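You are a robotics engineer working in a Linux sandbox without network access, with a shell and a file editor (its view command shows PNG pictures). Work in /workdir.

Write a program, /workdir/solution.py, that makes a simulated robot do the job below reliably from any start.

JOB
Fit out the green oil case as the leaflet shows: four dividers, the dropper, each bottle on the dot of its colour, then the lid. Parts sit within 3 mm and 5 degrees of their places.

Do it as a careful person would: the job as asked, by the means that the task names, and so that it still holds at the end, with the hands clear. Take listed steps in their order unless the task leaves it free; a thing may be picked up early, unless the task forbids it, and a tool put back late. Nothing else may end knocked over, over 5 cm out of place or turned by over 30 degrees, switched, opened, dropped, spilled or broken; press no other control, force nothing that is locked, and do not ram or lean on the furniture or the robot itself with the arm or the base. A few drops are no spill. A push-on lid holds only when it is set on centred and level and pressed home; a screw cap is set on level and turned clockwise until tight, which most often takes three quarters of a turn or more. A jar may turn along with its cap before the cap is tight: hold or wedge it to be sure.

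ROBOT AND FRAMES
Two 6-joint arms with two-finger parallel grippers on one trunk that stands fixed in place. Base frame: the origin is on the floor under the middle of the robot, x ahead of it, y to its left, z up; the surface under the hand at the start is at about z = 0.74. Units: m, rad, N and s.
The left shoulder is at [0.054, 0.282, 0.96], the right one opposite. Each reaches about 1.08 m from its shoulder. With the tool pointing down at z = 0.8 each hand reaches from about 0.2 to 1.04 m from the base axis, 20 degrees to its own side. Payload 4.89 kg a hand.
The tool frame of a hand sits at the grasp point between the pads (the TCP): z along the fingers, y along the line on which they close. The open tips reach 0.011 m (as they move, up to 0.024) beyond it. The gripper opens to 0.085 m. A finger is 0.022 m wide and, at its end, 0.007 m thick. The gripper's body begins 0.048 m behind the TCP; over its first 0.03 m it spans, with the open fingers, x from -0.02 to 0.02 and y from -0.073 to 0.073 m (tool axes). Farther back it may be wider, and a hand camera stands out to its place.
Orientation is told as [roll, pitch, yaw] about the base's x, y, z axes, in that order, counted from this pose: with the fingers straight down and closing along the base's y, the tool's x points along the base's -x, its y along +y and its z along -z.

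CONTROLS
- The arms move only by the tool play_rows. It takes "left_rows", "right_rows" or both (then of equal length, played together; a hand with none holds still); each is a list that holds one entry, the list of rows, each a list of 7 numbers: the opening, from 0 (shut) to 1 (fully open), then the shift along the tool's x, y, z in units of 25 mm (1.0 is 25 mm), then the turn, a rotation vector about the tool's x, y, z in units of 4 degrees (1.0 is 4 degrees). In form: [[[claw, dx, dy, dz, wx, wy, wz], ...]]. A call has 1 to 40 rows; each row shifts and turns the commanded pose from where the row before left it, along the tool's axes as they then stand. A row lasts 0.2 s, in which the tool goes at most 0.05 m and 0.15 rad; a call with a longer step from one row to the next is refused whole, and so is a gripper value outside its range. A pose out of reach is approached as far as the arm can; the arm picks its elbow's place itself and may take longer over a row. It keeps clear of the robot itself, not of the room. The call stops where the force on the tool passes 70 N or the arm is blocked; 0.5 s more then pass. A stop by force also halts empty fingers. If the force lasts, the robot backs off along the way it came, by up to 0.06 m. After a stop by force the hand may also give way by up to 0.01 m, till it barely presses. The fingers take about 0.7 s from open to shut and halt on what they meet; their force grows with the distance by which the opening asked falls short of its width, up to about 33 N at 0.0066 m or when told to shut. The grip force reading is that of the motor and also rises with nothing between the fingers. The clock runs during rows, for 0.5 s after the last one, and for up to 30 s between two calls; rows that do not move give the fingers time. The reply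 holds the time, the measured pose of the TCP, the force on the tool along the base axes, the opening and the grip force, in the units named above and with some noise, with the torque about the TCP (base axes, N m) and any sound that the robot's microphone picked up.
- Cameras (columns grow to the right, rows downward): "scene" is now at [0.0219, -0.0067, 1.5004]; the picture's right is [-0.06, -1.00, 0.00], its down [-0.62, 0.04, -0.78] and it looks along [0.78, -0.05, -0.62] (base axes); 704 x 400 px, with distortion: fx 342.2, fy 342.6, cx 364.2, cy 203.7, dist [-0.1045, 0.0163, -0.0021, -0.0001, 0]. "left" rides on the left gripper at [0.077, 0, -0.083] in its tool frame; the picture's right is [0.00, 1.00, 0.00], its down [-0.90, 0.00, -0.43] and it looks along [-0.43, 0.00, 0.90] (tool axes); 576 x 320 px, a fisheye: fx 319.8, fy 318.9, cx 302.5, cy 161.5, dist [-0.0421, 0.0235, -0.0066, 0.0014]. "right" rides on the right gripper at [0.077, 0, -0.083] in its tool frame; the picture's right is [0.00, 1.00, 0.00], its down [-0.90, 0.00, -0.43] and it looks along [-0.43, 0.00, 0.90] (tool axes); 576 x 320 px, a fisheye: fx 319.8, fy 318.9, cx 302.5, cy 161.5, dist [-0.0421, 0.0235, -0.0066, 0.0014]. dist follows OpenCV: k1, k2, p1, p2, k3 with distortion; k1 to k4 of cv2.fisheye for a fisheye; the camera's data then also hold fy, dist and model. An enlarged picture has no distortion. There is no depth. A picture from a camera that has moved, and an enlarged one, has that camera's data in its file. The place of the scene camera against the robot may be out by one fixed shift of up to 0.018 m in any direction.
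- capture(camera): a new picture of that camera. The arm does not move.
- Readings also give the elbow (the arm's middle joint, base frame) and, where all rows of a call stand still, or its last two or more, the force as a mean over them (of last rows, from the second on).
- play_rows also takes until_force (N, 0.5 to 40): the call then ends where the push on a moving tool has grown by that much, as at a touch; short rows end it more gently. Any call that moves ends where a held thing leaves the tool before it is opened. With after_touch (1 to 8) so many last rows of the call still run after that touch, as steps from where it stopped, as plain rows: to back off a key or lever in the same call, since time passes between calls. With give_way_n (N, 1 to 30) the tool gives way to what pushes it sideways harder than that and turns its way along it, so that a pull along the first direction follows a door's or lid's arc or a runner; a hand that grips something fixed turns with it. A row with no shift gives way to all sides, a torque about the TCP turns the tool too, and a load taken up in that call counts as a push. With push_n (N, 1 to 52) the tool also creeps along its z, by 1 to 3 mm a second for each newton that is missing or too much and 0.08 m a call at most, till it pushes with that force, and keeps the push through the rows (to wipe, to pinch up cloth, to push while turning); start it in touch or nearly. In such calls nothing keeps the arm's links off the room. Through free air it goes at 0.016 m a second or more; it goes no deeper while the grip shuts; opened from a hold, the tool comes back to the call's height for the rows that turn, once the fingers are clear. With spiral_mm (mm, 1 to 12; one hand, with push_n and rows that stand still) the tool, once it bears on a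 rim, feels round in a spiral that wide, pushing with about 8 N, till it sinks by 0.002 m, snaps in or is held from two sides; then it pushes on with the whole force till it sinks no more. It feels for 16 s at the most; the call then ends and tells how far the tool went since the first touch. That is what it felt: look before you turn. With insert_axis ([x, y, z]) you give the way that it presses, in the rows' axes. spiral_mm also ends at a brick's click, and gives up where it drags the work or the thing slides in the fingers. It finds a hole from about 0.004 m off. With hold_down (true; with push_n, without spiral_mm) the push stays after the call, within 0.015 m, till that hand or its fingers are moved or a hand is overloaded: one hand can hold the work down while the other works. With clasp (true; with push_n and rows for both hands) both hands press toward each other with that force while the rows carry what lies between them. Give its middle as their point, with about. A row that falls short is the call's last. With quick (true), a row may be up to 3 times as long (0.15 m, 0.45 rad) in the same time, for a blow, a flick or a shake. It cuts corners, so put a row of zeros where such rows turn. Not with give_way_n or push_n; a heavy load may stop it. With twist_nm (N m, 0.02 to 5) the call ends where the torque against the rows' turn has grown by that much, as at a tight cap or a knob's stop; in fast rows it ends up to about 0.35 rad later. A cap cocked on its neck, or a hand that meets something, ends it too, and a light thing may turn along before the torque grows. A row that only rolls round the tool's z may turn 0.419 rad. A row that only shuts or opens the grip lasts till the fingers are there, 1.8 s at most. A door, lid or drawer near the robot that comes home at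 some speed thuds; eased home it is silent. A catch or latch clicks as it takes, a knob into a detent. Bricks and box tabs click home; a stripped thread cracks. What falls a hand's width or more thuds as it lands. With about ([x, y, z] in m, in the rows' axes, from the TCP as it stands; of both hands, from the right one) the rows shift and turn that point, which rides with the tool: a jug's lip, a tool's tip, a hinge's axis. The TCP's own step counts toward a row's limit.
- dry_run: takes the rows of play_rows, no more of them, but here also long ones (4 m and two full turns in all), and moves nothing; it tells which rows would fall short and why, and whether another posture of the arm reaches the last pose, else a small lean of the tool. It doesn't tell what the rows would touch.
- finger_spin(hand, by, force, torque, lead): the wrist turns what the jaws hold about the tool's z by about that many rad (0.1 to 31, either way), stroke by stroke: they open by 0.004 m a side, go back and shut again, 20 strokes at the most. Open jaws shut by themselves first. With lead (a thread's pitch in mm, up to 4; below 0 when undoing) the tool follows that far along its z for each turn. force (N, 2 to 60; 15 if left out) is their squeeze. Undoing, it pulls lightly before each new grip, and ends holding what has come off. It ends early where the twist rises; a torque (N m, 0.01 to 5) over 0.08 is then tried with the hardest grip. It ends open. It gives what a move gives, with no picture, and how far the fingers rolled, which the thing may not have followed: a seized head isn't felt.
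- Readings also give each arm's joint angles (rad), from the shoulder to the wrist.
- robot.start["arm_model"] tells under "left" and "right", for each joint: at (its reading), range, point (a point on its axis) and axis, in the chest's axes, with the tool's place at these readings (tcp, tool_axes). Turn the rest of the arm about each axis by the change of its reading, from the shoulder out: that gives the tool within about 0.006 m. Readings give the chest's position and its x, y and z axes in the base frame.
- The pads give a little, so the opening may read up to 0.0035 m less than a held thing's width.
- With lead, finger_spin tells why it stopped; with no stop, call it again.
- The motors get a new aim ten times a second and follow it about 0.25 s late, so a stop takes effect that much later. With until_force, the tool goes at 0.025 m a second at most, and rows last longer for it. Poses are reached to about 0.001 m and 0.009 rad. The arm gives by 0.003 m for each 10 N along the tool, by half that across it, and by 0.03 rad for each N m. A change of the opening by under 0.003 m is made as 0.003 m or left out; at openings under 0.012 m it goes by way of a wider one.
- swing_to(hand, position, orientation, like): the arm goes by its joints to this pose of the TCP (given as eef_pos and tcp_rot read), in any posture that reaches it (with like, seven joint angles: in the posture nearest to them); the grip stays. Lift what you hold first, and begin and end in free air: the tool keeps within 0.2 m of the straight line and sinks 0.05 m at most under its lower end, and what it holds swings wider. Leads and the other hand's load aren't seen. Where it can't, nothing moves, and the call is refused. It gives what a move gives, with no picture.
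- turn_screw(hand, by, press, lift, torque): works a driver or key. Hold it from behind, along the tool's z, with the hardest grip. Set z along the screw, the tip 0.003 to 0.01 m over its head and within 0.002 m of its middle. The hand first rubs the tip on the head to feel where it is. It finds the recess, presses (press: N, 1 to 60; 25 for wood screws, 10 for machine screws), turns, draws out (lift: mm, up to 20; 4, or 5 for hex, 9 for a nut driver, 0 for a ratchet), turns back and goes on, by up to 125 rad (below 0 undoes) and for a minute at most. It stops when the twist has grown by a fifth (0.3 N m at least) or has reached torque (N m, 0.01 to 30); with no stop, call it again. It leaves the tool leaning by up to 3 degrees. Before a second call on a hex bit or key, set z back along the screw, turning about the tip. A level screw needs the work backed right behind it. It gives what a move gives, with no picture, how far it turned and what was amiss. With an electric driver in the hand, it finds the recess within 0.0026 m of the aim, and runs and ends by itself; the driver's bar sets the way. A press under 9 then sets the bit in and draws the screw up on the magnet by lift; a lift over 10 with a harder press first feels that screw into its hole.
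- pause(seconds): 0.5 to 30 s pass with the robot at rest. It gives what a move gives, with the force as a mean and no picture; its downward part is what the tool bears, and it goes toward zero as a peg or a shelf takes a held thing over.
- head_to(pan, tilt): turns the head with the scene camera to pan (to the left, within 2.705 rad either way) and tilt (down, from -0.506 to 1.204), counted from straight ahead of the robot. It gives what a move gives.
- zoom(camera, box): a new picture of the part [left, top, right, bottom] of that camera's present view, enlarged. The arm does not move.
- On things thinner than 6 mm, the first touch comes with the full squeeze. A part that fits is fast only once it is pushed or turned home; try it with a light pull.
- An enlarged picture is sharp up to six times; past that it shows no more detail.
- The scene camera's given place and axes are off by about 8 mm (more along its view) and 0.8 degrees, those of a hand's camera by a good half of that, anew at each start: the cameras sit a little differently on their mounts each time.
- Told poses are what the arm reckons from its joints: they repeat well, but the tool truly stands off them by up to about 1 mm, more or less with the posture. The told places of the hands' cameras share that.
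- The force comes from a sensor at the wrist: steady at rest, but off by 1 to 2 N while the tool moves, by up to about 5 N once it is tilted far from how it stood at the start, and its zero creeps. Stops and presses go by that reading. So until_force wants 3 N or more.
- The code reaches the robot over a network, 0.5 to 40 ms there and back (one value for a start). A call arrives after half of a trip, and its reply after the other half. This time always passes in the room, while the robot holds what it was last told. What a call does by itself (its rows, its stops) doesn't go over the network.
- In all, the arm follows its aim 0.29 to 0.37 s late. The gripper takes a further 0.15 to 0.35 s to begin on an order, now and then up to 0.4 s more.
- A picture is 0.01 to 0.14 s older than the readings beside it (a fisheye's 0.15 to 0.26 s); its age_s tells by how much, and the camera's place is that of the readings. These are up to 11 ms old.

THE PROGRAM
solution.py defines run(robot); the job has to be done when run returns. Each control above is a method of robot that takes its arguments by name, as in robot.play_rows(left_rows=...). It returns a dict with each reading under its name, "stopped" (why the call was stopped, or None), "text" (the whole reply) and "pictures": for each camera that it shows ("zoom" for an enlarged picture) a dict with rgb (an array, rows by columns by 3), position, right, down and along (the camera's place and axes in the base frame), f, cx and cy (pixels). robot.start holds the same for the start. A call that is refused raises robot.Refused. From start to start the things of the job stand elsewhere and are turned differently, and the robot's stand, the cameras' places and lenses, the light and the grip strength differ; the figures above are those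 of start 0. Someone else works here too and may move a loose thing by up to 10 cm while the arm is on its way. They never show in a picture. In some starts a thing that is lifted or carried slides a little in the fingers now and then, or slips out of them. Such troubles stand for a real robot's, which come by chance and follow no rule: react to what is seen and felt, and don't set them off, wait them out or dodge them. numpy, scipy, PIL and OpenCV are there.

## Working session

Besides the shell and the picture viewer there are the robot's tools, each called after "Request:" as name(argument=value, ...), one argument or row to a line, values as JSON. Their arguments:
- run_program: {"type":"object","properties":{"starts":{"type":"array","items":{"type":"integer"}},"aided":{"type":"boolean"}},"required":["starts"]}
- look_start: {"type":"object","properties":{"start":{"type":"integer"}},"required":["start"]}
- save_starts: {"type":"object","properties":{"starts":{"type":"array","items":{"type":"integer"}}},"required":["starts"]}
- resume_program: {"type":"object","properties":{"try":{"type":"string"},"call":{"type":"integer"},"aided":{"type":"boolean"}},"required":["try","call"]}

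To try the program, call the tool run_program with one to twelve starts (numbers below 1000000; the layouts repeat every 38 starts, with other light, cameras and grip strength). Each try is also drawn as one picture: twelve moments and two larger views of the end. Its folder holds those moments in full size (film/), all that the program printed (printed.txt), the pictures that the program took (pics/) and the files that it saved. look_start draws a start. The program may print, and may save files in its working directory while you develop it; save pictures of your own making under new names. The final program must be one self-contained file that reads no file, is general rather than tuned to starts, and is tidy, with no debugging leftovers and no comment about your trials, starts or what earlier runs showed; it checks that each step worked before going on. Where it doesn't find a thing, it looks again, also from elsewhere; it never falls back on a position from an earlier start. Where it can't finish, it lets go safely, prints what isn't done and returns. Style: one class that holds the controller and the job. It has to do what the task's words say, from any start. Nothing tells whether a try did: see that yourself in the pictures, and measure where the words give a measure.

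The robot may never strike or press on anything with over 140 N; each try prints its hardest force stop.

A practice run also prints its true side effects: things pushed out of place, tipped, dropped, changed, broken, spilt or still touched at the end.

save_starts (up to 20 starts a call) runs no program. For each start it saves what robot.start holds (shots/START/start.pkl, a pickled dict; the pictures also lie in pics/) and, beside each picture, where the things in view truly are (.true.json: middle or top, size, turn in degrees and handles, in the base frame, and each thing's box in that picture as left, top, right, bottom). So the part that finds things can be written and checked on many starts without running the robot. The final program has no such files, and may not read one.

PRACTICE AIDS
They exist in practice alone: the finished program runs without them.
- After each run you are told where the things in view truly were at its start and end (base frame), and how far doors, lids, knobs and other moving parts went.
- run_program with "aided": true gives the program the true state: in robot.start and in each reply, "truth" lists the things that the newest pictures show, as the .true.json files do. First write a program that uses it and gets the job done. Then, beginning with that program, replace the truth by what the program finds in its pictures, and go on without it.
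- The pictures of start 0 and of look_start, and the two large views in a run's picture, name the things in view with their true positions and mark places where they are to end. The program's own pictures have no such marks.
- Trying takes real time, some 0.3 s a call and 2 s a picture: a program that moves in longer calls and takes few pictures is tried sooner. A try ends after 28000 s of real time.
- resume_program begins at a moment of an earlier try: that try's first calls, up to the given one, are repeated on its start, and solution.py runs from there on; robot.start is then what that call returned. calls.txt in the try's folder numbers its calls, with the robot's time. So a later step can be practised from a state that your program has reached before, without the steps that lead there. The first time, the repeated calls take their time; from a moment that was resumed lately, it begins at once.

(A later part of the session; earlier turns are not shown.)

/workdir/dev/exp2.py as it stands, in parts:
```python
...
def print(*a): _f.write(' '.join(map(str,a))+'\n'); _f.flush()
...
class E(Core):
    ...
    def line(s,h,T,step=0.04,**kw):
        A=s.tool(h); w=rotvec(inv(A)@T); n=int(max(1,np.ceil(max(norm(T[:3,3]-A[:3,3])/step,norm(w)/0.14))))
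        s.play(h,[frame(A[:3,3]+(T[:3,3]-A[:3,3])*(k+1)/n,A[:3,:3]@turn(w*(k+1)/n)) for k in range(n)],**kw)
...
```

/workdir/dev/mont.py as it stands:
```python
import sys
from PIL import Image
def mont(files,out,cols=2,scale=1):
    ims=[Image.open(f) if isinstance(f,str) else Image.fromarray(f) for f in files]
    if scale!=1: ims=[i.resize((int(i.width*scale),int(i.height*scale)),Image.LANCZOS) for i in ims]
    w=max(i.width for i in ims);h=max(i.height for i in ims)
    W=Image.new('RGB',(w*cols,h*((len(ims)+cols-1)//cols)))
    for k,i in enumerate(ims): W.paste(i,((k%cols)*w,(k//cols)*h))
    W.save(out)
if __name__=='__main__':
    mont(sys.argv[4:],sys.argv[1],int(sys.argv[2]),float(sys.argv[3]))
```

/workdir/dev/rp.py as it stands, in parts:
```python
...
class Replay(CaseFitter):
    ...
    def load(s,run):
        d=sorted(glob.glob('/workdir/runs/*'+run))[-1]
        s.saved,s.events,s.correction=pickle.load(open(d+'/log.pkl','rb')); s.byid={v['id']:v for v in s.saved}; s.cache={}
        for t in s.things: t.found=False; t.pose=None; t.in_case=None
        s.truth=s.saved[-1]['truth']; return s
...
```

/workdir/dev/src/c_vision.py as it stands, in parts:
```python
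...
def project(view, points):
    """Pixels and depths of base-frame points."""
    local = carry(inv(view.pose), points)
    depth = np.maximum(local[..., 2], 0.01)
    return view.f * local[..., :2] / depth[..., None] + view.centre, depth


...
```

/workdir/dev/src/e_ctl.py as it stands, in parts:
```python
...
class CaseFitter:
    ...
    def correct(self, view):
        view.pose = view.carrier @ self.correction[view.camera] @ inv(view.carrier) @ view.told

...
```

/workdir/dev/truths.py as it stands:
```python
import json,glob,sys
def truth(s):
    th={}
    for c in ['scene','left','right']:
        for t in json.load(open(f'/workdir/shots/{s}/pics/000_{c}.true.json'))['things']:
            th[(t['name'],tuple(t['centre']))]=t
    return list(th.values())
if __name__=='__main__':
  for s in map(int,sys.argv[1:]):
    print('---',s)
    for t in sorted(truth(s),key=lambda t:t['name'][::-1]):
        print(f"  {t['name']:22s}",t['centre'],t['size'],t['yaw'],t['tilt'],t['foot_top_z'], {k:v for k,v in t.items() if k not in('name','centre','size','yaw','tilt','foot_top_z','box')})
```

View /workdir/view/a.png

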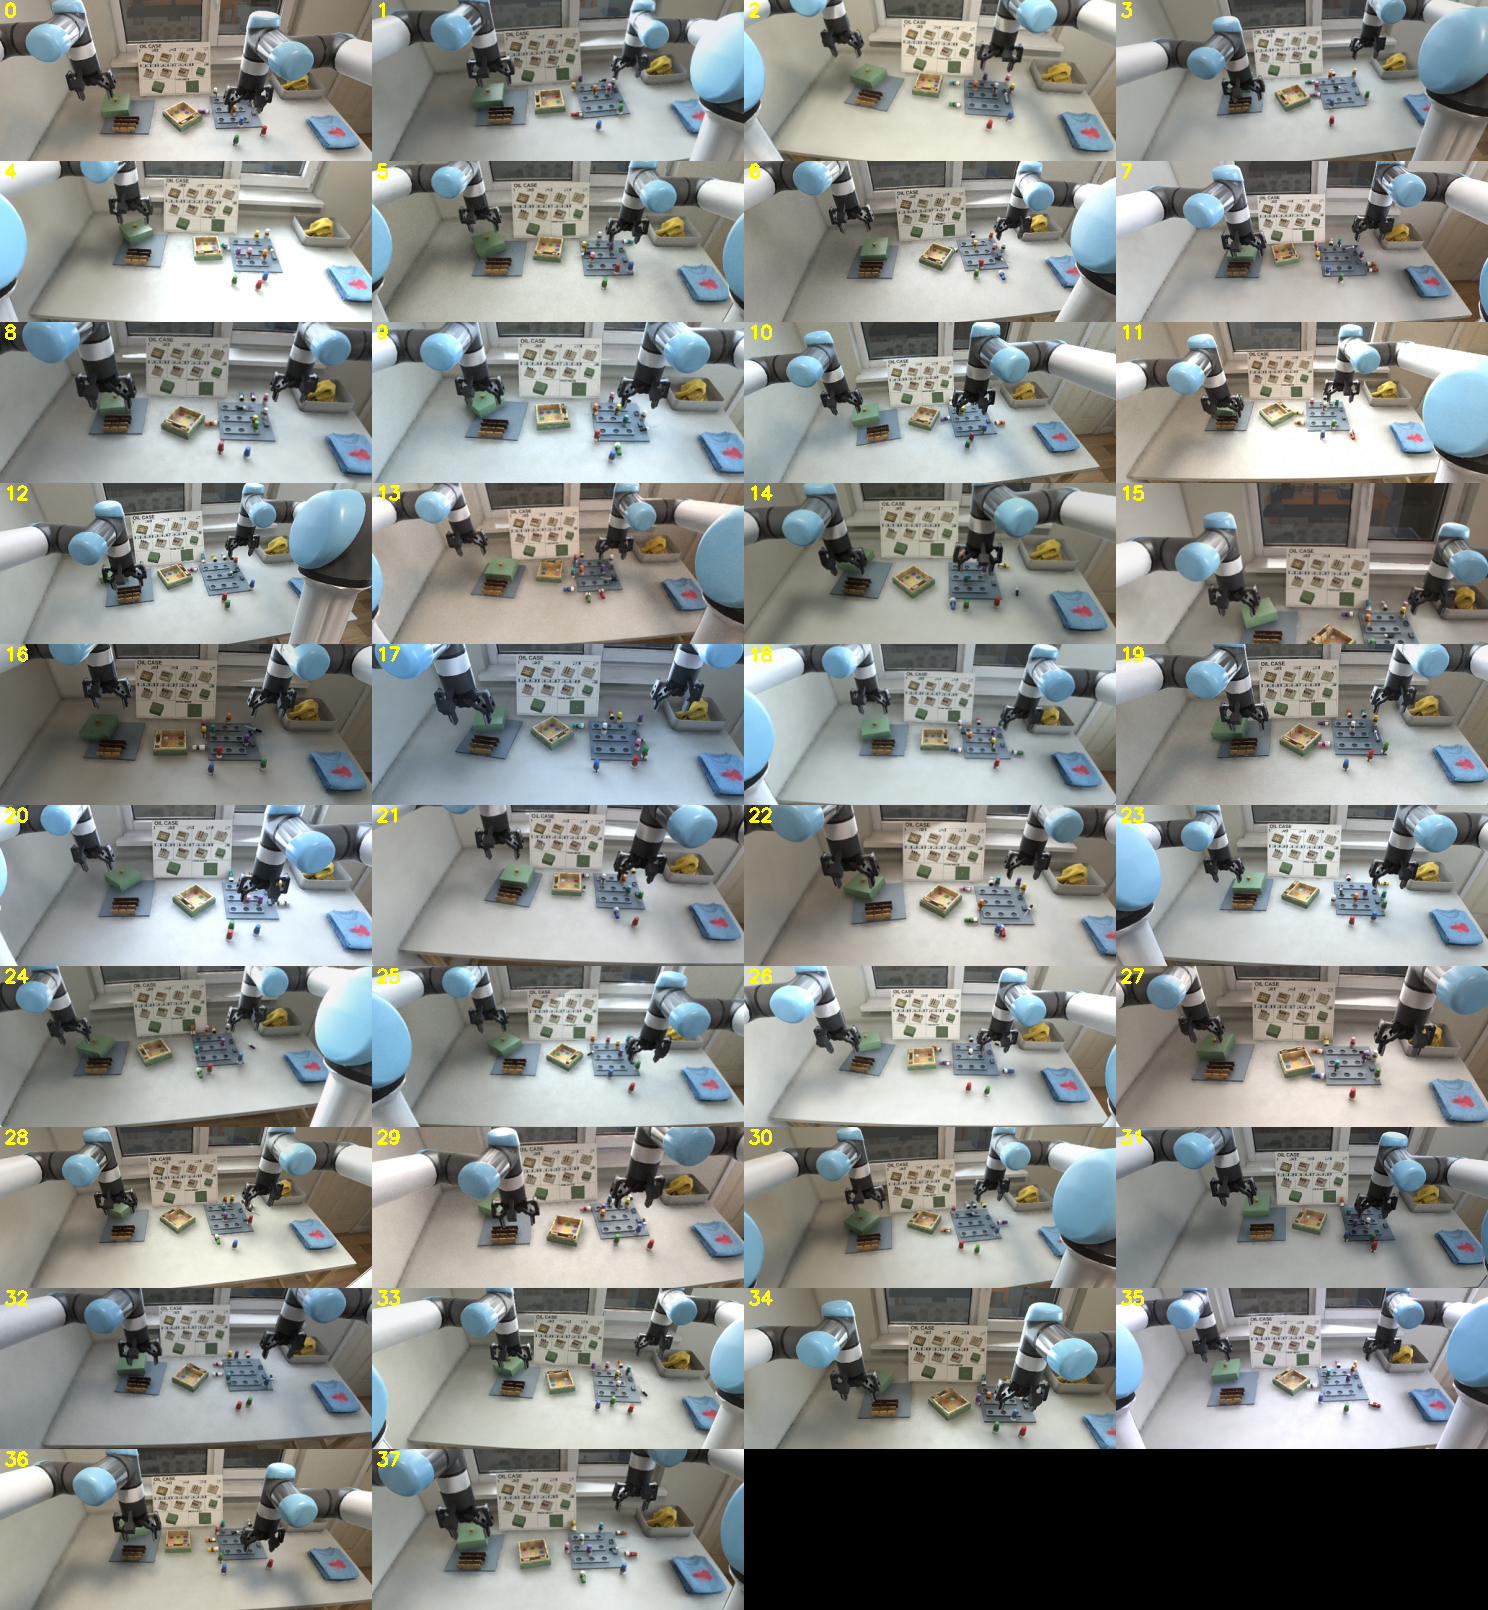

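```bash
cd /workdir/dev; grep -n 'def in_work_area' -A8 src/*.py; sed -n 1,74p src/b_models.py; sed -n 1,229p src/c_vision.py
```

```text
src/c_vision.py:93:def in_work_area(poses):
src/c_vision.py-94-    return (poses[..., 0, 3] > 0.44) & (poses[..., 0, 3] < 1.16) & (abs(poses[..., 1, 3]) < 0.575)
src/c_vision.py-95-
src/c_vision.py-96-
src/c_vision.py-97-def rough_score(model, poses, views, cells, gap, count):
src/c_vision.py-98-    """For each pose, how well the views bear it out: by the colours on the model's skin, by how even
src/c_vision.py-99-    they are if it is plain, and by the contrast between the two sides of its outline, `gap` away from it."""
src/c_vision.py-100-    place, _, first, second = model.edges[:count].transpose(1, 0, 2)
src/c_vision.py-101-    outward = unit(first + second) * gap
# ---------------------------------------------------------------- the things of the job

# Colours of the materials, relative to the bare table top. Dividers shine when they lie flat.
PALETTE = {
    "teal": (0.25, 0.75, 0.78), "blue": (0.33, 0.58, 1.03), "purple": (0.62, 0.45, 0.86),
    "orange": (1.12, 0.64, 0.27), "yellow": (1.12, 0.99, 0.28), "green": (0.38, 0.78, 0.38),
    "white": (1.15, 1.15, 1.15), "pink": (1.05, 0.68, 0.84), "red": (1.02, 0.29, 0.28),
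    "label": (1.05, 1.04, 1.04), "glass": (0.3, 0.2, 0.17), "rubber": (0.2, 0.2, 0.21), "tube": (1.0, 1.01, 1.03),
    "wood": (0.9, 0.76, 0.54), "shell": (0.6, 0.76, 0.6),
    "mat": (0.63, 0.71, 0.79), "paper": (1.0, 1.0, 0.97), "print": (0.36, 0.5, 0.35),
    "pale": [(0.68, 0.54, 0.37), (1.0, 0.8, 0.57)], "dark": [(0.34, 0.25, 0.19), (0.6, 0.46, 0.38), (0.76, 0.66, 0.61)],
}
MATERIALS = list(PALETTE)

# The dots in the case, in the leaflet's order. The case's frame lies on the table under the
# middle dot, with x toward the dropper's channel.
DOTS = {colour: (36 - 36 * (k % 3), 40 - 40 * (k // 3)) for k, colour in enumerate(MATERIALS[:9])}


def case_parts():
    wood = [box((-59.5, 83.5), (-65.5, 65.5), (0, 6))]
    wood += [box(xs, (-64, 64), (0, 39)) for xs in ((-59.5, -52.6), (52.5, 59.4), (79.5, 83.5))]
    shell = [box(xs, (-70.5, 70.5), (0, 29)) for xs in ((-64.5, -59.5), (83.5, 88.5))]
    for side in (1, -1):
        for xs, inner in (((-59.5, 59.4), 58.5), ((59.4, 83.5), 61.5)):
            wood.append(np.vstack([box(xs, (inner * side, 65.5 * side), (0, 37.5)),
                                   box(xs, (inner * side, 63.7 * side), (39,))]))
        wood.append(box((59.6, 79.3), (24 * side, 51.5 * side), (6, 47.4)))
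        shell.append(box((-64.5, 88.5), (65.5 * side, 70.5 * side), (0, 29)))
    return ([("wood", corners) for corners in wood] + [("shell", corners) for corners in shell]
            + [(colour, drum((6, 11.5), (6.4, 11.5), at=at)) for colour, at in DOTS.items()])


def divider_parts(material):
    """A comb with chamfered corners: pale ones have their notches up, dark ones down."""
    end, notch, up = (55, 18, 1) if material == "pale" else (61, 20, -1)

    def plate(left, right, height):
        outline = ((left, 0), (right, 0), (left, height - 1.6 * np.sign(height)), (right, height - 1.6 * np.sign(height)),
                   (left + 1.6, height), (right - 1.6, height))
        return material, np.array([(x, y, z) for x, z in outline for y in (-1.5, 1.5)])
    teeth = ((-end, -notch - 2), (-notch + 2, notch - 2), (notch + 2, end))
    return [plate(-end, end, -15 * up)] + [plate(left, right, 15 * up) for left, right in teeth]


def bottle_parts(colour):
    return [("glass", drum((-29.5, 10.8), (-25.4, 12.7))), ("label", drum((-25.4, 12.7), (-9.3, 12.7))),
            (colour, drum((-9.3, 12.7), (-0.1, 12.7))), ("glass", drum((-0.1, 12.7), (2.5, 12.7), (5.5, 11.2), (12.5, 6.8))),
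            (colour, drum((12.5, 9.8), (28.4, 9.8), (29.5, 8.7)))]


def dropper_parts():
    """The dropper along z, bulb up."""
    return [("rubber", drum((14, 6.3), (42, 6.3), (44.5, 4.9), (46, 2))), ("white", drum((2, 8), (14, 8))),
            ("tube", drum((2, 3.3), (-38, 3.3), (-46, 1.5)))]


def lid_parts():
    return [("shell", box((-76.5, 76.5), (-70.5, 70.5), (0, 45))), ("wood", drum((45, 8), (50, 7))),
            ("wood", drum((50, 7), (55, 11), (63, 11), (65, 9)))]


def tray_parts():
    """The mat on which the bottles are laid out."""
    bars = [box((x - 20, x + 20), (-80, 80), (8, 16)) for x in (-80, 0, 80)]
    saddles = [box((24 * side, 51 * side), (-133, -113), (8, 22)) for side in (1, -1)]
    return [("mat", corners) for corners in [box((-130, 130), (-143, 95), (0, 8))] + bars + saddles]


# Where the dividers stand in their rack, and where the dropper lies if it is in its saddles on the tray.
SLOTS = [frame((x * MM, 0, 23 * MM), turn(Z * 90 * DEG)) for x in (-120, -93, -66, -39)]
SADDLES = [frame((0, -123 * MM, 22 * MM), turn(Y * side * 90 * DEG)) for side in (1, -1)]


# ---------------------------------------------------------------- pictures

BINS = (36, 36, 22)
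CELLS = int(np.prod(BINS))


def colour_bins(rgb):
    """Sorts colours, given relative to the table's, into cells of hue, saturation and brightness."""
    r, g, b = np.moveaxis(rgb, -1, 0)
    level = np.maximum(r + g + b, 0) / 3 + 0.06
    axes = (np.arcsinh((r - g) / level / 0.25) / 0.16 + 18, np.arcsinh(((r + g) / 2 - b) / level / 0.25) / 0.16 + 18,
            np.log(level) / 0.15 + 17)
    return np.ravel_multi_index([a.astype(int) for a in axes], BINS, mode="clip")


def colour_density(bins):
    counts = np.bincount(bins.ravel(), minlength=CELLS).reshape(BINS) / bins.size
    return gaussian_filter(counts, 0.7).ravel()


def material_densities(shade):
    """How each material may look under other light, colour cast, gloss and grain, and in shade down to this depth."""
    rng, count, out = np.random.default_rng(0), 60000, []
    for colours in PALETTE.values():
        rgb, dim = rng.choice(np.atleast_2d(colours), count), shade * rng.random((count, 1))
        rgb += (rgb - rgb.mean(1, keepdims=True)) * (rng.lognormal(0, 0.14, (count, 1)) - 1)
        rgb = np.maximum(rgb, 0) * rng.lognormal(0, 0.25, (count, 1)) * rng.lognormal(0, 0.03, (count, 3))
        rgb *= np.exp(-dim * (1 + rng.random((count, 1)) * (-0.15, 0.1, 0.5)))
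        gloss = 0.006 * rng.lognormal(-2 * dim, 1.6)
        out.append(colour_density(colour_bins(np.sqrt(rgb ** 2 + gloss) + rng.normal(0, 0.008, (count, 3)))))
    return np.array(out, np.float32)


def table_colour(rgb, cast):
    """The colour of the bare table in a picture: its commonest bright, nearly neutral one."""
    pixels = cv2.resize(rgb, (96, 96), interpolation=cv2.INTER_AREA).reshape(-1, 3) + 1.0
    level = pixels.mean(1)
    bright = np.percentile(level, 85)
    tint = pixels / level[:, None]
    for width in (0.05, 0.035, 0.03):
        weight = np.exp(-0.5 * (norm(tint - cast, axis=1) / width) ** 2) * (level > 0.7 * bright)
        cast = (weight @ tint + 100 * cast) / (weight.sum() + 100)
    return cast * (weight @ level + 100 * bright) / (weight.sum() + 100)


def likely_cells(densities):
    """For each material, the colour cells that hold nearly all of its looks."""
    ranked = -np.sort(-densities, axis=1)
    return densities >= ranked[np.arange(len(ranked)), np.sum(np.cumsum(ranked, 1) < 0.985, 1), None]


def read_colours(view, densities, likely):
    """Gives the view, for each material and colour cell, the log odds for it against the rest.

    A second run of cells stands for pixels that other things explain, a last one for hidden pixels.
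    """
    soft = cv2.GaussianBlur(view.image, (0, 0), 0.8)
    view.soft, view.bins = soft.reshape(-1, 3).T.copy(), colour_bins(soft).astype(np.int32)
    rest = 0.6 * colour_density(view.bins) + 0.4 * densities.mean(0) + 1e-7
    odds = np.clip(np.log(0.15 + 0.85 * densities / rest), np.where(likely, 0, -2), 2.5)
    view.odds = np.c_[odds, np.minimum(odds, -0.5), np.zeros(len(odds))].astype(np.float32)


def silhouette(view, corners, margin):
    """The pixels that a convex body covers, with a margin."""
    mask = np.zeros(view.image.shape[:2], np.uint8)
    depth = carry(inv(view.pose), corners)[:, 2]
    if depth.max() > 0.02:
        hull = cv2.convexHull(np.clip(project(view, corners)[0], -4000, 4000).round().astype(np.int32))
        cv2.fillConvexPoly(mask, hull, 1)
        cv2.polylines(mask, [hull], True, 1, min(99, int(1 + 2 * margin * view.f / depth.max())))
    return mask > 0


def unexplained(model, view, things):
    """The view's colour cells, less the pixels that the robot or other things account for."""
    bins, own = view.bins.copy(), view.odds[np.unique(model.materials)].max(0)
    for solids, pose, _ in view.blockers:
        for body in solids if solids is not model.solids else ():
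            bins[silhouette(view, carry(pose, body.corners), 3 * MM)] = 2 * CELLS
    for thing in things:
        if in_picture(view, project(view, carry(thing.pose, thing.model.corners))[0], -20).any():
            for (material, _), body in zip(thing.model.parts, thing.model.solids):
                spot = silhouette(view, carry(thing.pose, body.corners), 1.5 * MM) & (bins < CELLS)
                if material is not None:
                    needed = np.maximum(own[bins[spot]] - 0.3, 0) if material == "mat" else 0
                    bins[spot] += CELLS * (view.odds[MATERIALS.index(material), bins[spot]] >= needed).astype(np.int32)
                elif body.corners[:, 2].min() > 0.05:
                    bins[spot] = 2 * CELLS
    return bins


def in_work_area(poses):
    return (poses[..., 0, 3] > 0.44) & (poses[..., 0, 3] < 1.16) & (abs(poses[..., 1, 3]) < 0.575)


def rough_score(model, poses, views, cells, gap, count):
    """For each pose, how well the views bear it out: by the colours on the model's skin, by how even
    they are if it is plain, and by the contrast between the two sides of its outline, `gap` away from it."""
    place, _, first, second = model.edges[:count].transpose(1, 0, 2)
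    outward = unit(first + second) * gap
    probes = np.vstack([model.points[:count], place - outward, place + outward]).T.astype(np.float32)
    normals = np.vstack([model.normals[:count], first, second]).T.astype(np.float32)
    score, seen = np.zeros((2, len(poses)))
    for view, bins in zip(views, cells):
        middle, depth = project(view, poses[:, :3, 3])
        near = np.flatnonzero(in_picture(view, middle, -abs(probes).max() * view.f / np.maximum(depth[:, None], 0.1)))
        local = (inv(view.pose) @ poses[near]).astype(np.float32)
        x, y, z = (local[:, :3, :3] @ probes + local[:, :3, 3:]).transpose(1, 0, 2)
        eye = -unit(np.einsum("nij,ni->nj", local[:, :3, :3], local[:, :3, 3]))
        facing, first, second = np.split(eye @ normals, 3, 1)
        zoom, (height, width) = np.float32(view.f) / np.maximum(z, 0.01), bins.shape
        u, v = ((k * zoom + np.float32(middle + 0.5)).astype(np.int32) for k, middle in zip((x, y), view.centre))
        pixels = np.where((u >= 0) & (u < width) & (v >= 0) & (v < height), v * width + u, 0)
        cell = np.where(pixels > 0, bins.take(pixels), 2 * CELLS)
        colour = np.maximum(facing, 0) * view.odds[model.materials[:count], cell[:, :count]]
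        outline = first * second < 0.06
        inner, outer = np.split(view.soft.take(pixels[:, count:], 1), 2, 2)
        step = np.sum((inner - outer) ** 2, 0)
        step = step / (step + 0.15 ** 2) * (cell[:, count:2 * count] < CELLS) - 0.25
        step *= outline & (cell[:, count:2 * count] < 2 * CELLS) & (cell[:, 2 * count:] < 2 * CELLS)
        score[near] += colour.mean(1) + step.sum(1) / (outline.sum(1) + 3)
        if model.plain:
            weight = np.maximum(facing, 0) * (cell[:, :count] < 2 * CELLS)
            tones = view.soft.take(pixels[:, :count], 1)
            blots = np.sum((tones - np.sum(tones * weight, 2, keepdims=True) / (weight.sum(1, keepdims=True) + 1e-6)) ** 2, 0)
            score[near] -= np.sum(weight * blots / (blots + 0.25 ** 2), 1) / (weight.sum(1) + 3)
        seen[near] += np.mean(cell[:, :count] < 2 * CELLS, 1)
    return score / (seen + 1)


def seeds(model, tilts, swing, bases, views, cells, rng, count):
    """Resting poses that put some point of the model on a pixel of that point's colour."""
    out = []
    materials = np.unique(model.materials)
    for material in materials:
        weights = [np.maximum(view.odds[material][bins[::3, ::3]] - 0.3, 0).ravel() ** 2 / view.f ** 2
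                   for view, bins in zip(views, cells)]
        total = sum(w.sum() for w in weights) + 1e-12
        for view, bins, weight in zip(views, cells, weights):
            n = int(count / len(materials) * weight.sum() / total)
            if n == 0:
                continue
            v, u = np.unravel_index(np.searchsorted(np.cumsum(weight, dtype=float), rng.random(n) * weight.sum(dtype=float)),
                                    bins[::3, ::3].shape)
            ways = np.c_[(np.c_[u, v] * 3 - view.centre) / view.f, np.ones(n)] @ view.pose[:3, :3].T
            R = turn(Z * rng.uniform(-swing, swing, (n, 1)) * DEG) @ turn(X * rng.choice(tilts, (n, 1)) * DEG)
            anchor = np.einsum("nij,nj->ni", R, rng.choice(model.points[model.materials == material], n))
            height = TABLE + rng.choice(bases, n) * MM - (R[:, 2] @ model.corners.T).min(1) + anchor[:, 2]
            out.append(frame(view.pose[:3, 3] + ways * ((height - view.pose[2, 3]) / ways[:, 2])[:, None] - anchor, R))
    poses = np.concatenate(out) if out else np.zeros((0, 4, 4))
    return poses[in_work_area(poses)]


def climb(model, poses, freedom, views, cells, rng, keep=24):
    """Lets the likeliest poses wander toward better scores; returns distinct ones, best first."""
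    size = np.ptp(model.corners, axis=0).max()
    marks = np.vstack([np.eye(3) * size / 2, np.zeros(3)])[2 * model.round:]
    score = rough_score(model, poses, views, cells, 2 * MM + 0.04 * size, 100)
    for scale in (1, 0.7, 0.5, 0.3, 0.2, 0.1, 0):
        order = np.argsort(-score)[:400]
        places, chosen = carry(poses[order], marks), []
        while len(order) and len(chosen) < keep:
            chosen.append(order[0])
            far = norm(places - places[0], axis=2).max(1) > 0.15 * size
            order, places = order[far], places[far]
        poses, score = poses[chosen], score[chosen]
        if scale:
            steps = rng.normal(0, 1, (len(poses), 30, 6)) * rng.random((len(poses), 30, 1)) * freedom * scale
            steps[:, 0] = 0
            poses = nudged(np.repeat(poses, 30, 0), steps.reshape(-1, 6))
            score = rough_score(model, poses, views, cells, 1.5 * MM + 0.04 * size * scale, 200)
            keep = max(6, keep - 4)
    return poses, score


def told_pose(picture):
    axes = np.array([picture["right"], picture["down"], picture["along"]]).T
    return frame(picture["position"], Rotation.from_matrix(axes).as_matrix())


def project(view, points):
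    """Pixels and depths of base-frame points."""
    local = carry(inv(view.pose), points)
    depth = np.maximum(local[..., 2], 0.01)
    return view.f * local[..., :2] / depth[..., None] + view.centre, depth


def in_picture(view, pixels, border=3):
    return np.all((pixels >= border) & (pixels < np.array(view.image.shape[1::-1]) - 1 - border), -1)


def hidden(model, pose, points, view, blockers):
    """Which points on a model are hidden by itself or by (solids, pose, growth) blockers."""
    out, eye = ~in_picture(view, project(view, points)[0]), view.pose[:3, 3]
    others = [blocker for blocker in view.blockers + blockers if blocker[0] is not model.solids]
    for solids, pose, grow in [(model.solids, pose, -0.15 * MM)] + others:
        if out.all():
            break
        back = inv(pose)
        start = carry(back, points)
        way = carry(back, eye) - start
        length, lead = np.sum(way * way, 1), np.sum(start * way, 1)
        middles, radii = np.array([body.middle for body in solids]), np.array([[body.radius + abs(grow)] for body in solids])
        ahead = middles @ way.T - lead
        t = np.clip(ahead / length, 0, 1)
        apart = np.sum(middles ** 2, 1)[:, None] - 2 * middles @ start.T + np.sum(start ** 2, 1) - t * (2 * ahead - t * length)
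        for body, near in zip(solids, (apart < radii ** 2) & ~out):
            if near.any():
                enter, leave = pierce(body, start[near], way[near], grow)
                out[near] |= np.maximum(enter, 0) < np.minimum(leave, 1)
    return out


def agreement(model, pose, views, blockers, likely):
    """The share of the model's visible skin that shows its colours, few-probed materials counting up,
    and the share that is of one even tone."""
    seen, hits = np.zeros((2, len(MATERIALS)))
    even = 0
    for view in views:
        points = carry(pose, model.points[:600])
        facing = np.sum(model.normals[:600] @ pose[:3, :3].T * unit(view.pose[:3, 3] - points), 1) > 0.25
        facing[facing] = ~hidden(model, pose, points[facing], view, blockers)
        if facing.any():
            u, v = project(view, points[facing])[0].round().astype(int).T
            materials, tones = model.materials[:600][facing], np.log(view.soft.reshape(3, *view.bins.shape)[:, v, u] + 0.1)
            np.add.at(seen, materials, 1)
            np.add.at(hits, materials, likely[materials, view.bins[v, u]])
            even += np.sum(abs(tones - np.median(tones, 1, keepdims=True)).max(0) < 0.2)
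```

```bash
cd /workdir/dev; cat > t1.py <<'E'
from rp import *
s=Replay().load(sys.argv[1])
tub=np.array([0.97,-0.65,0.78]); ims=[]
for p in s.saved[:60]:
    v=SimpleNamespace(camera=p['camera'],carrier=p['carrier'],told=p['told'],f=p['f'],centre=p['centre']); s.correct(v)
    px,d=project(v,tub[None]); 
    if (abs(px-288)<300).all() and d[0]>0.05:
        im=cv2.imdecode(p['png'],1); cv2.putText(im,'%d %s'%(p['id'],p['camera']),(4,14),0,0.5,(255,255,0),1); ims.append(im); print(p['id'],p['camera'],im.shape,px)
mont(ims[:4],'/workdir/view/a.png',2)
E
./py t1.py 023_start37
```

```text
38 right (576, 576, 3) [[ -5.07719963 437.4579278 ]]
```

View /workdir/view/a.png

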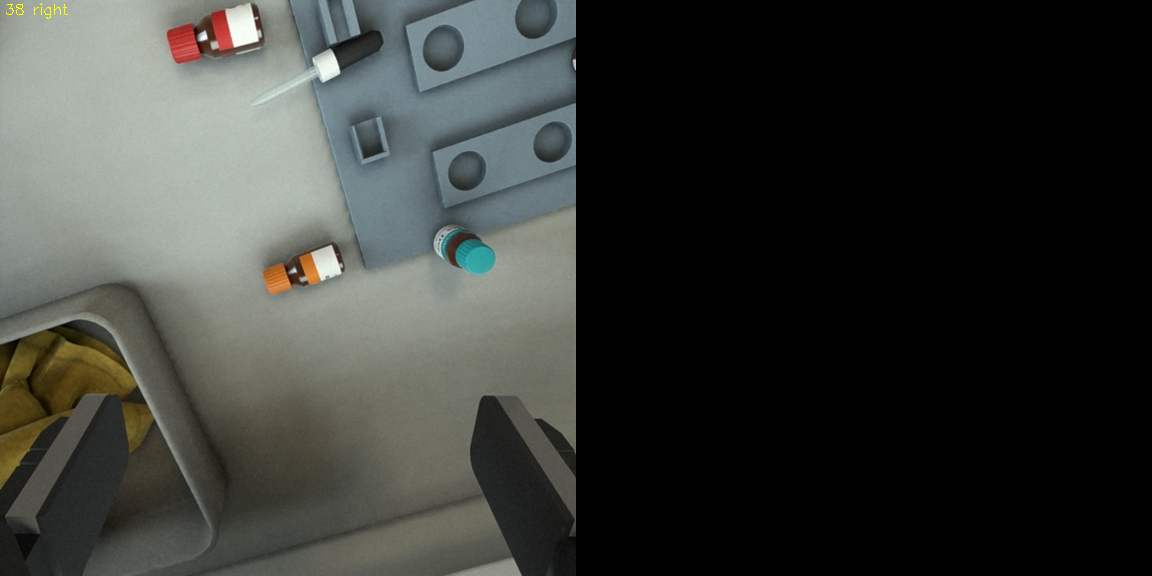

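```bash
cd /workdir/dev; cat > t2.py <<'E'
import cv2,glob,numpy as np,pickle,sys
from mont import mont
from truths import truth
def warp(p,z,xs,ys):
    X,Y=np.meshgrid(xs,ys,indexing='ij'); P=np.stack([X,Y,np.full(X.shape,z)],-1).reshape(-1,3)-p['position']
    L=P@np.array([p['right'],p['down'],p['along']]).T
    K=np.array([[p['f'],0,p['cx']],[0,p['fy'],p['cy']],[0,0,1]])
    uv=cv2.projectPoints(L,np.zeros(3),np.zeros(3),K,np.array(p['dist']))[0].reshape(*X.shape,2).astype(np.float32)
    return cv2.remap(p['rgb'],uv,None,cv2.INTER_CUBIC)
ims=[]
xs=np.arange(1.3,0.4,-0.003); ys=np.arange(-0.3,-1.0,-0.003)
for k in range(38):
    p=pickle.load(open('/workdir/shots/%d/start.pkl'%k,'rb'))['pictures']['scene']
    im=warp(p,0.81,xs,ys).astype(float); r,g,b=np.moveaxis(im,-1,0); m=((np.minimum(r,g)-b)/(r+10)>0.42)&(g>0.7*r)&(r>50)
    m=cv2.morphologyEx(m.astype(np.uint8),cv2.MORPH_OPEN,np.ones((5,5))); n,lab,st,c=cv2.connectedComponentsWithStats(m)
    if n>1:
        i=1+st[1:,4].argmax(); print(k,'cloth %.3f %.3f'%(1.3-0.003*c[i,1],-0.3-0.003*c[i,0]),st[i,4],end=' | ' if k%3<2 else '\n')
    if k in (0,2,4,8,9,13,16,17,21,35,36,37):
        im=warp(p,0.74,xs,ys)
        for x in np.arange(0.5,1.3,0.1): cv2.line(im,(0,int((1.3-x)/0.003)),(8,int((1.3-x)/0.003)),(255,0,0)); [cv2.circle(im,(int((-0.3-y)/0.003),int((1.3-x)/0.003)),1,(255,0,0),-1) for y in np.arange(-0.4,-1,-0.1)]
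        cv2.putText(im,str(k),(10,16),0,0.6,(255,255,0),2); ims.append(im)
mont(ims,'/workdir/view/a.png',6)
E
./py t2.py
```

```text
0 cloth 1.008 -0.721 280 | 1 cloth 0.990 -0.738 1434 | 2 cloth 1.005 -0.637 1937
3 cloth 1.021 -0.729 1447 | 4 cloth 1.023 -0.726 1677 | 5 cloth 1.003 -0.639 1726
6 cloth 1.017 -0.797 871 | 7 cloth 1.033 -0.705 332 | 8 cloth 1.037 -0.641 991
9 cloth 0.972 -0.682 1148 | 10 cloth 0.996 -0.739 1616 | 11 cloth 1.065 -0.581 1372
12 cloth 1.014 -0.762 1375 | 13 cloth 0.978 -0.660 139 | 14 cloth 0.983 -0.592 1934
15 cloth 1.001 -0.771 409 | 16 cloth 1.001 -0.610 1067 | 17 cloth 1.062 -0.677 196
18 cloth 0.969 -0.700 1101 | 19 cloth 1.000 -0.705 1149 | 20 cloth 0.980 -0.706 74
21 cloth 1.042 -0.707 255 | 22 cloth 0.965 -0.733 1391 | 23 cloth 1.060 -0.675 819
24 cloth 1.070 -0.668 1570 | 25 cloth 0.960 -0.697 352 | 26 cloth 0.976 -0.609 1347
27 cloth 1.003 -0.648 79 | 28 cloth 0.977 -0.788 259 | 29 cloth 1.051 -0.837 188
30 cloth 0.986 -0.771 1705 | 31 cloth 0.998 -0.768 1306 | 32 cloth 0.959 -0.773 267
33 cloth 1.004 -0.674 1568 | 34 cloth 1.002 -0.644 68 | 35 cloth 0.982 -0.715 70
37 cloth 0.983 -0.622 1220 | 
```

View /workdir/view/a.png

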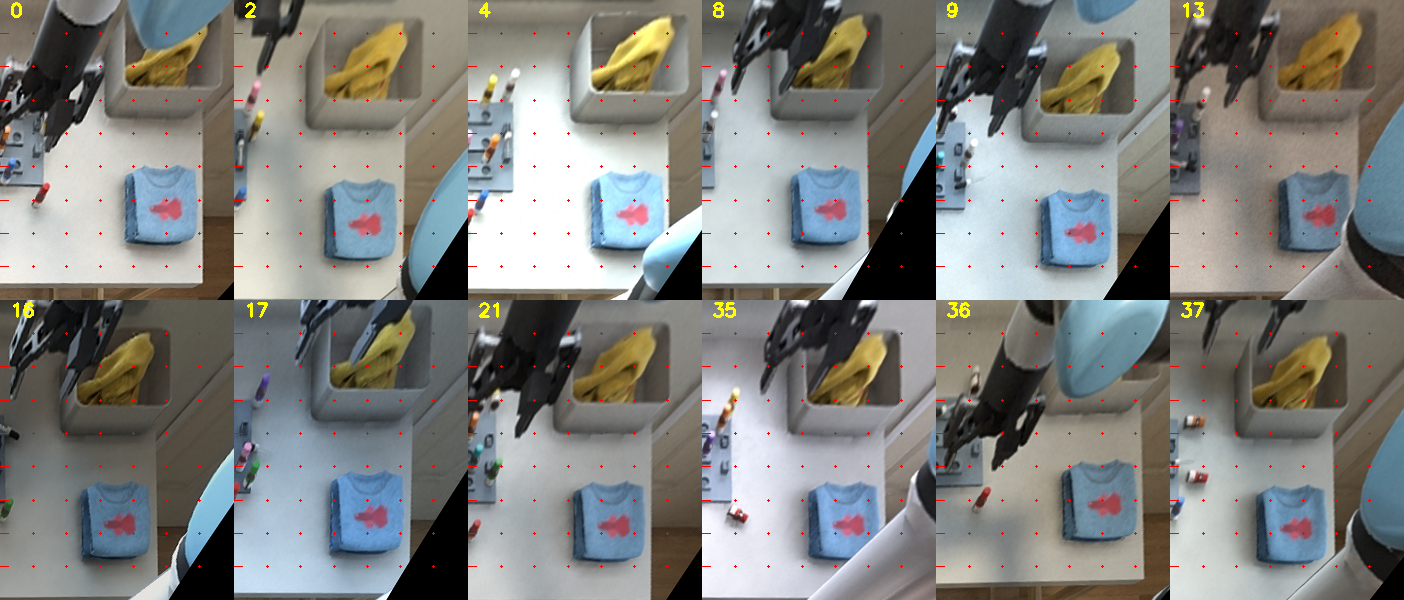

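```bash
cd /workdir/dev; cat > t3.py <<'E'
import cv2,glob,numpy as np,pickle,sys
from mont import mont
exec(open('t2.py').read().split('ims=[]')[0])
ims=[]
xs=np.arange(1.5,0.3,-0.003); ys=np.arange(1.2,-1.0,-0.003)
for k in (2,4,16,30):
    p=pickle.load(open('/workdir/shots/%d/start.pkl'%k,'rb'))['pictures']['scene']
    im=warp(p,0.74,xs,ys)
    for x in np.arange(0.4,1.5,0.1): [cv2.circle(im,(int((1.2-y)/0.003),int((1.5-x)/0.003)),2 if abs(x-1)<0.01 or abs(y)<0.01 else 1,(255,0,0),-1) for y in np.arange(1.1,-1,-0.1)]
    cv2.putText(im,str(k),(10,16),0,0.6,(255,255,0),2); ims.append(im)
mont(ims,'/workdir/view/a.png',2)
E
./py t3.py
```

```text
(no output)
```

View /workdir/view/a.png

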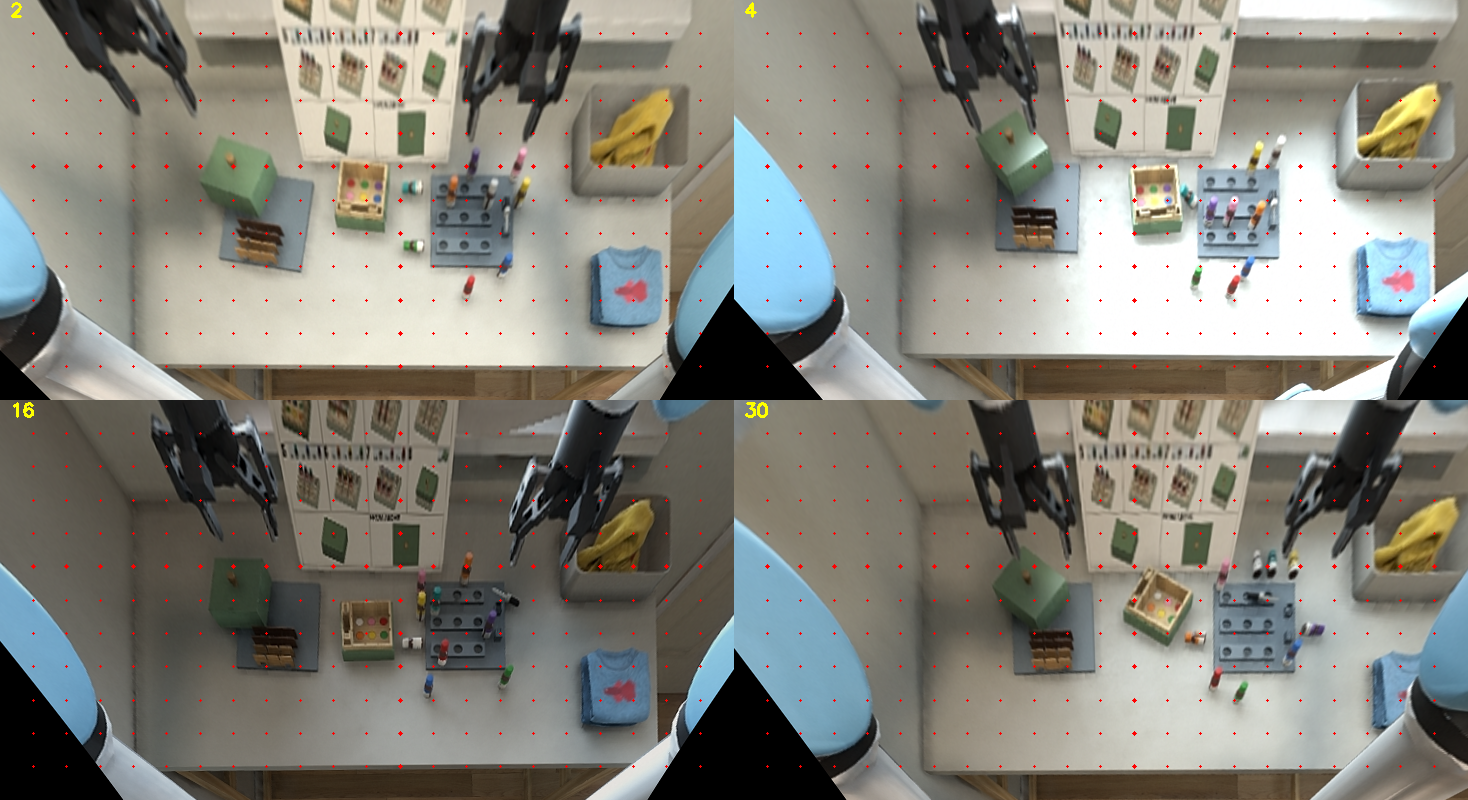

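```bash
cd /workdir; ls runs/023_start37/pics | head -8; cd dev; cat > t1.py <<'E'
import cv2,glob
from mont import mont
ims=[]
for r in ('023_start12','023_start15','023_start20','023_start31','023_start34','023_start37'):
    f=sorted(glob.glob('/workdir/runs/%s/pics/*scene.png'%r)); print(r,[x.split('/')[-1] for x in f[:3]])
    ims.append(cv2.imread(f[min(1,len(f)-1)])[:,:,::-1].copy())
mont(ims,'/workdir/view/a.png',2)
E
./py t1.py
```

```text
000_left.json
000_left.png
000_right.json
000_right.png
000_scene.json
000_scene.png
005_scene.json
005_scene.png
023_start12 ['000_scene.png', '005_scene.png']
023_start15 ['000_scene.png', '005_scene.png']
023_start20 ['000_scene.png', '005_scene.png']
023_start31 ['000_scene.png', '005_scene.png']
023_start34 ['000_scene.png', '005_scene.png']
023_start37 ['000_scene.png', '005_scene.png']
```

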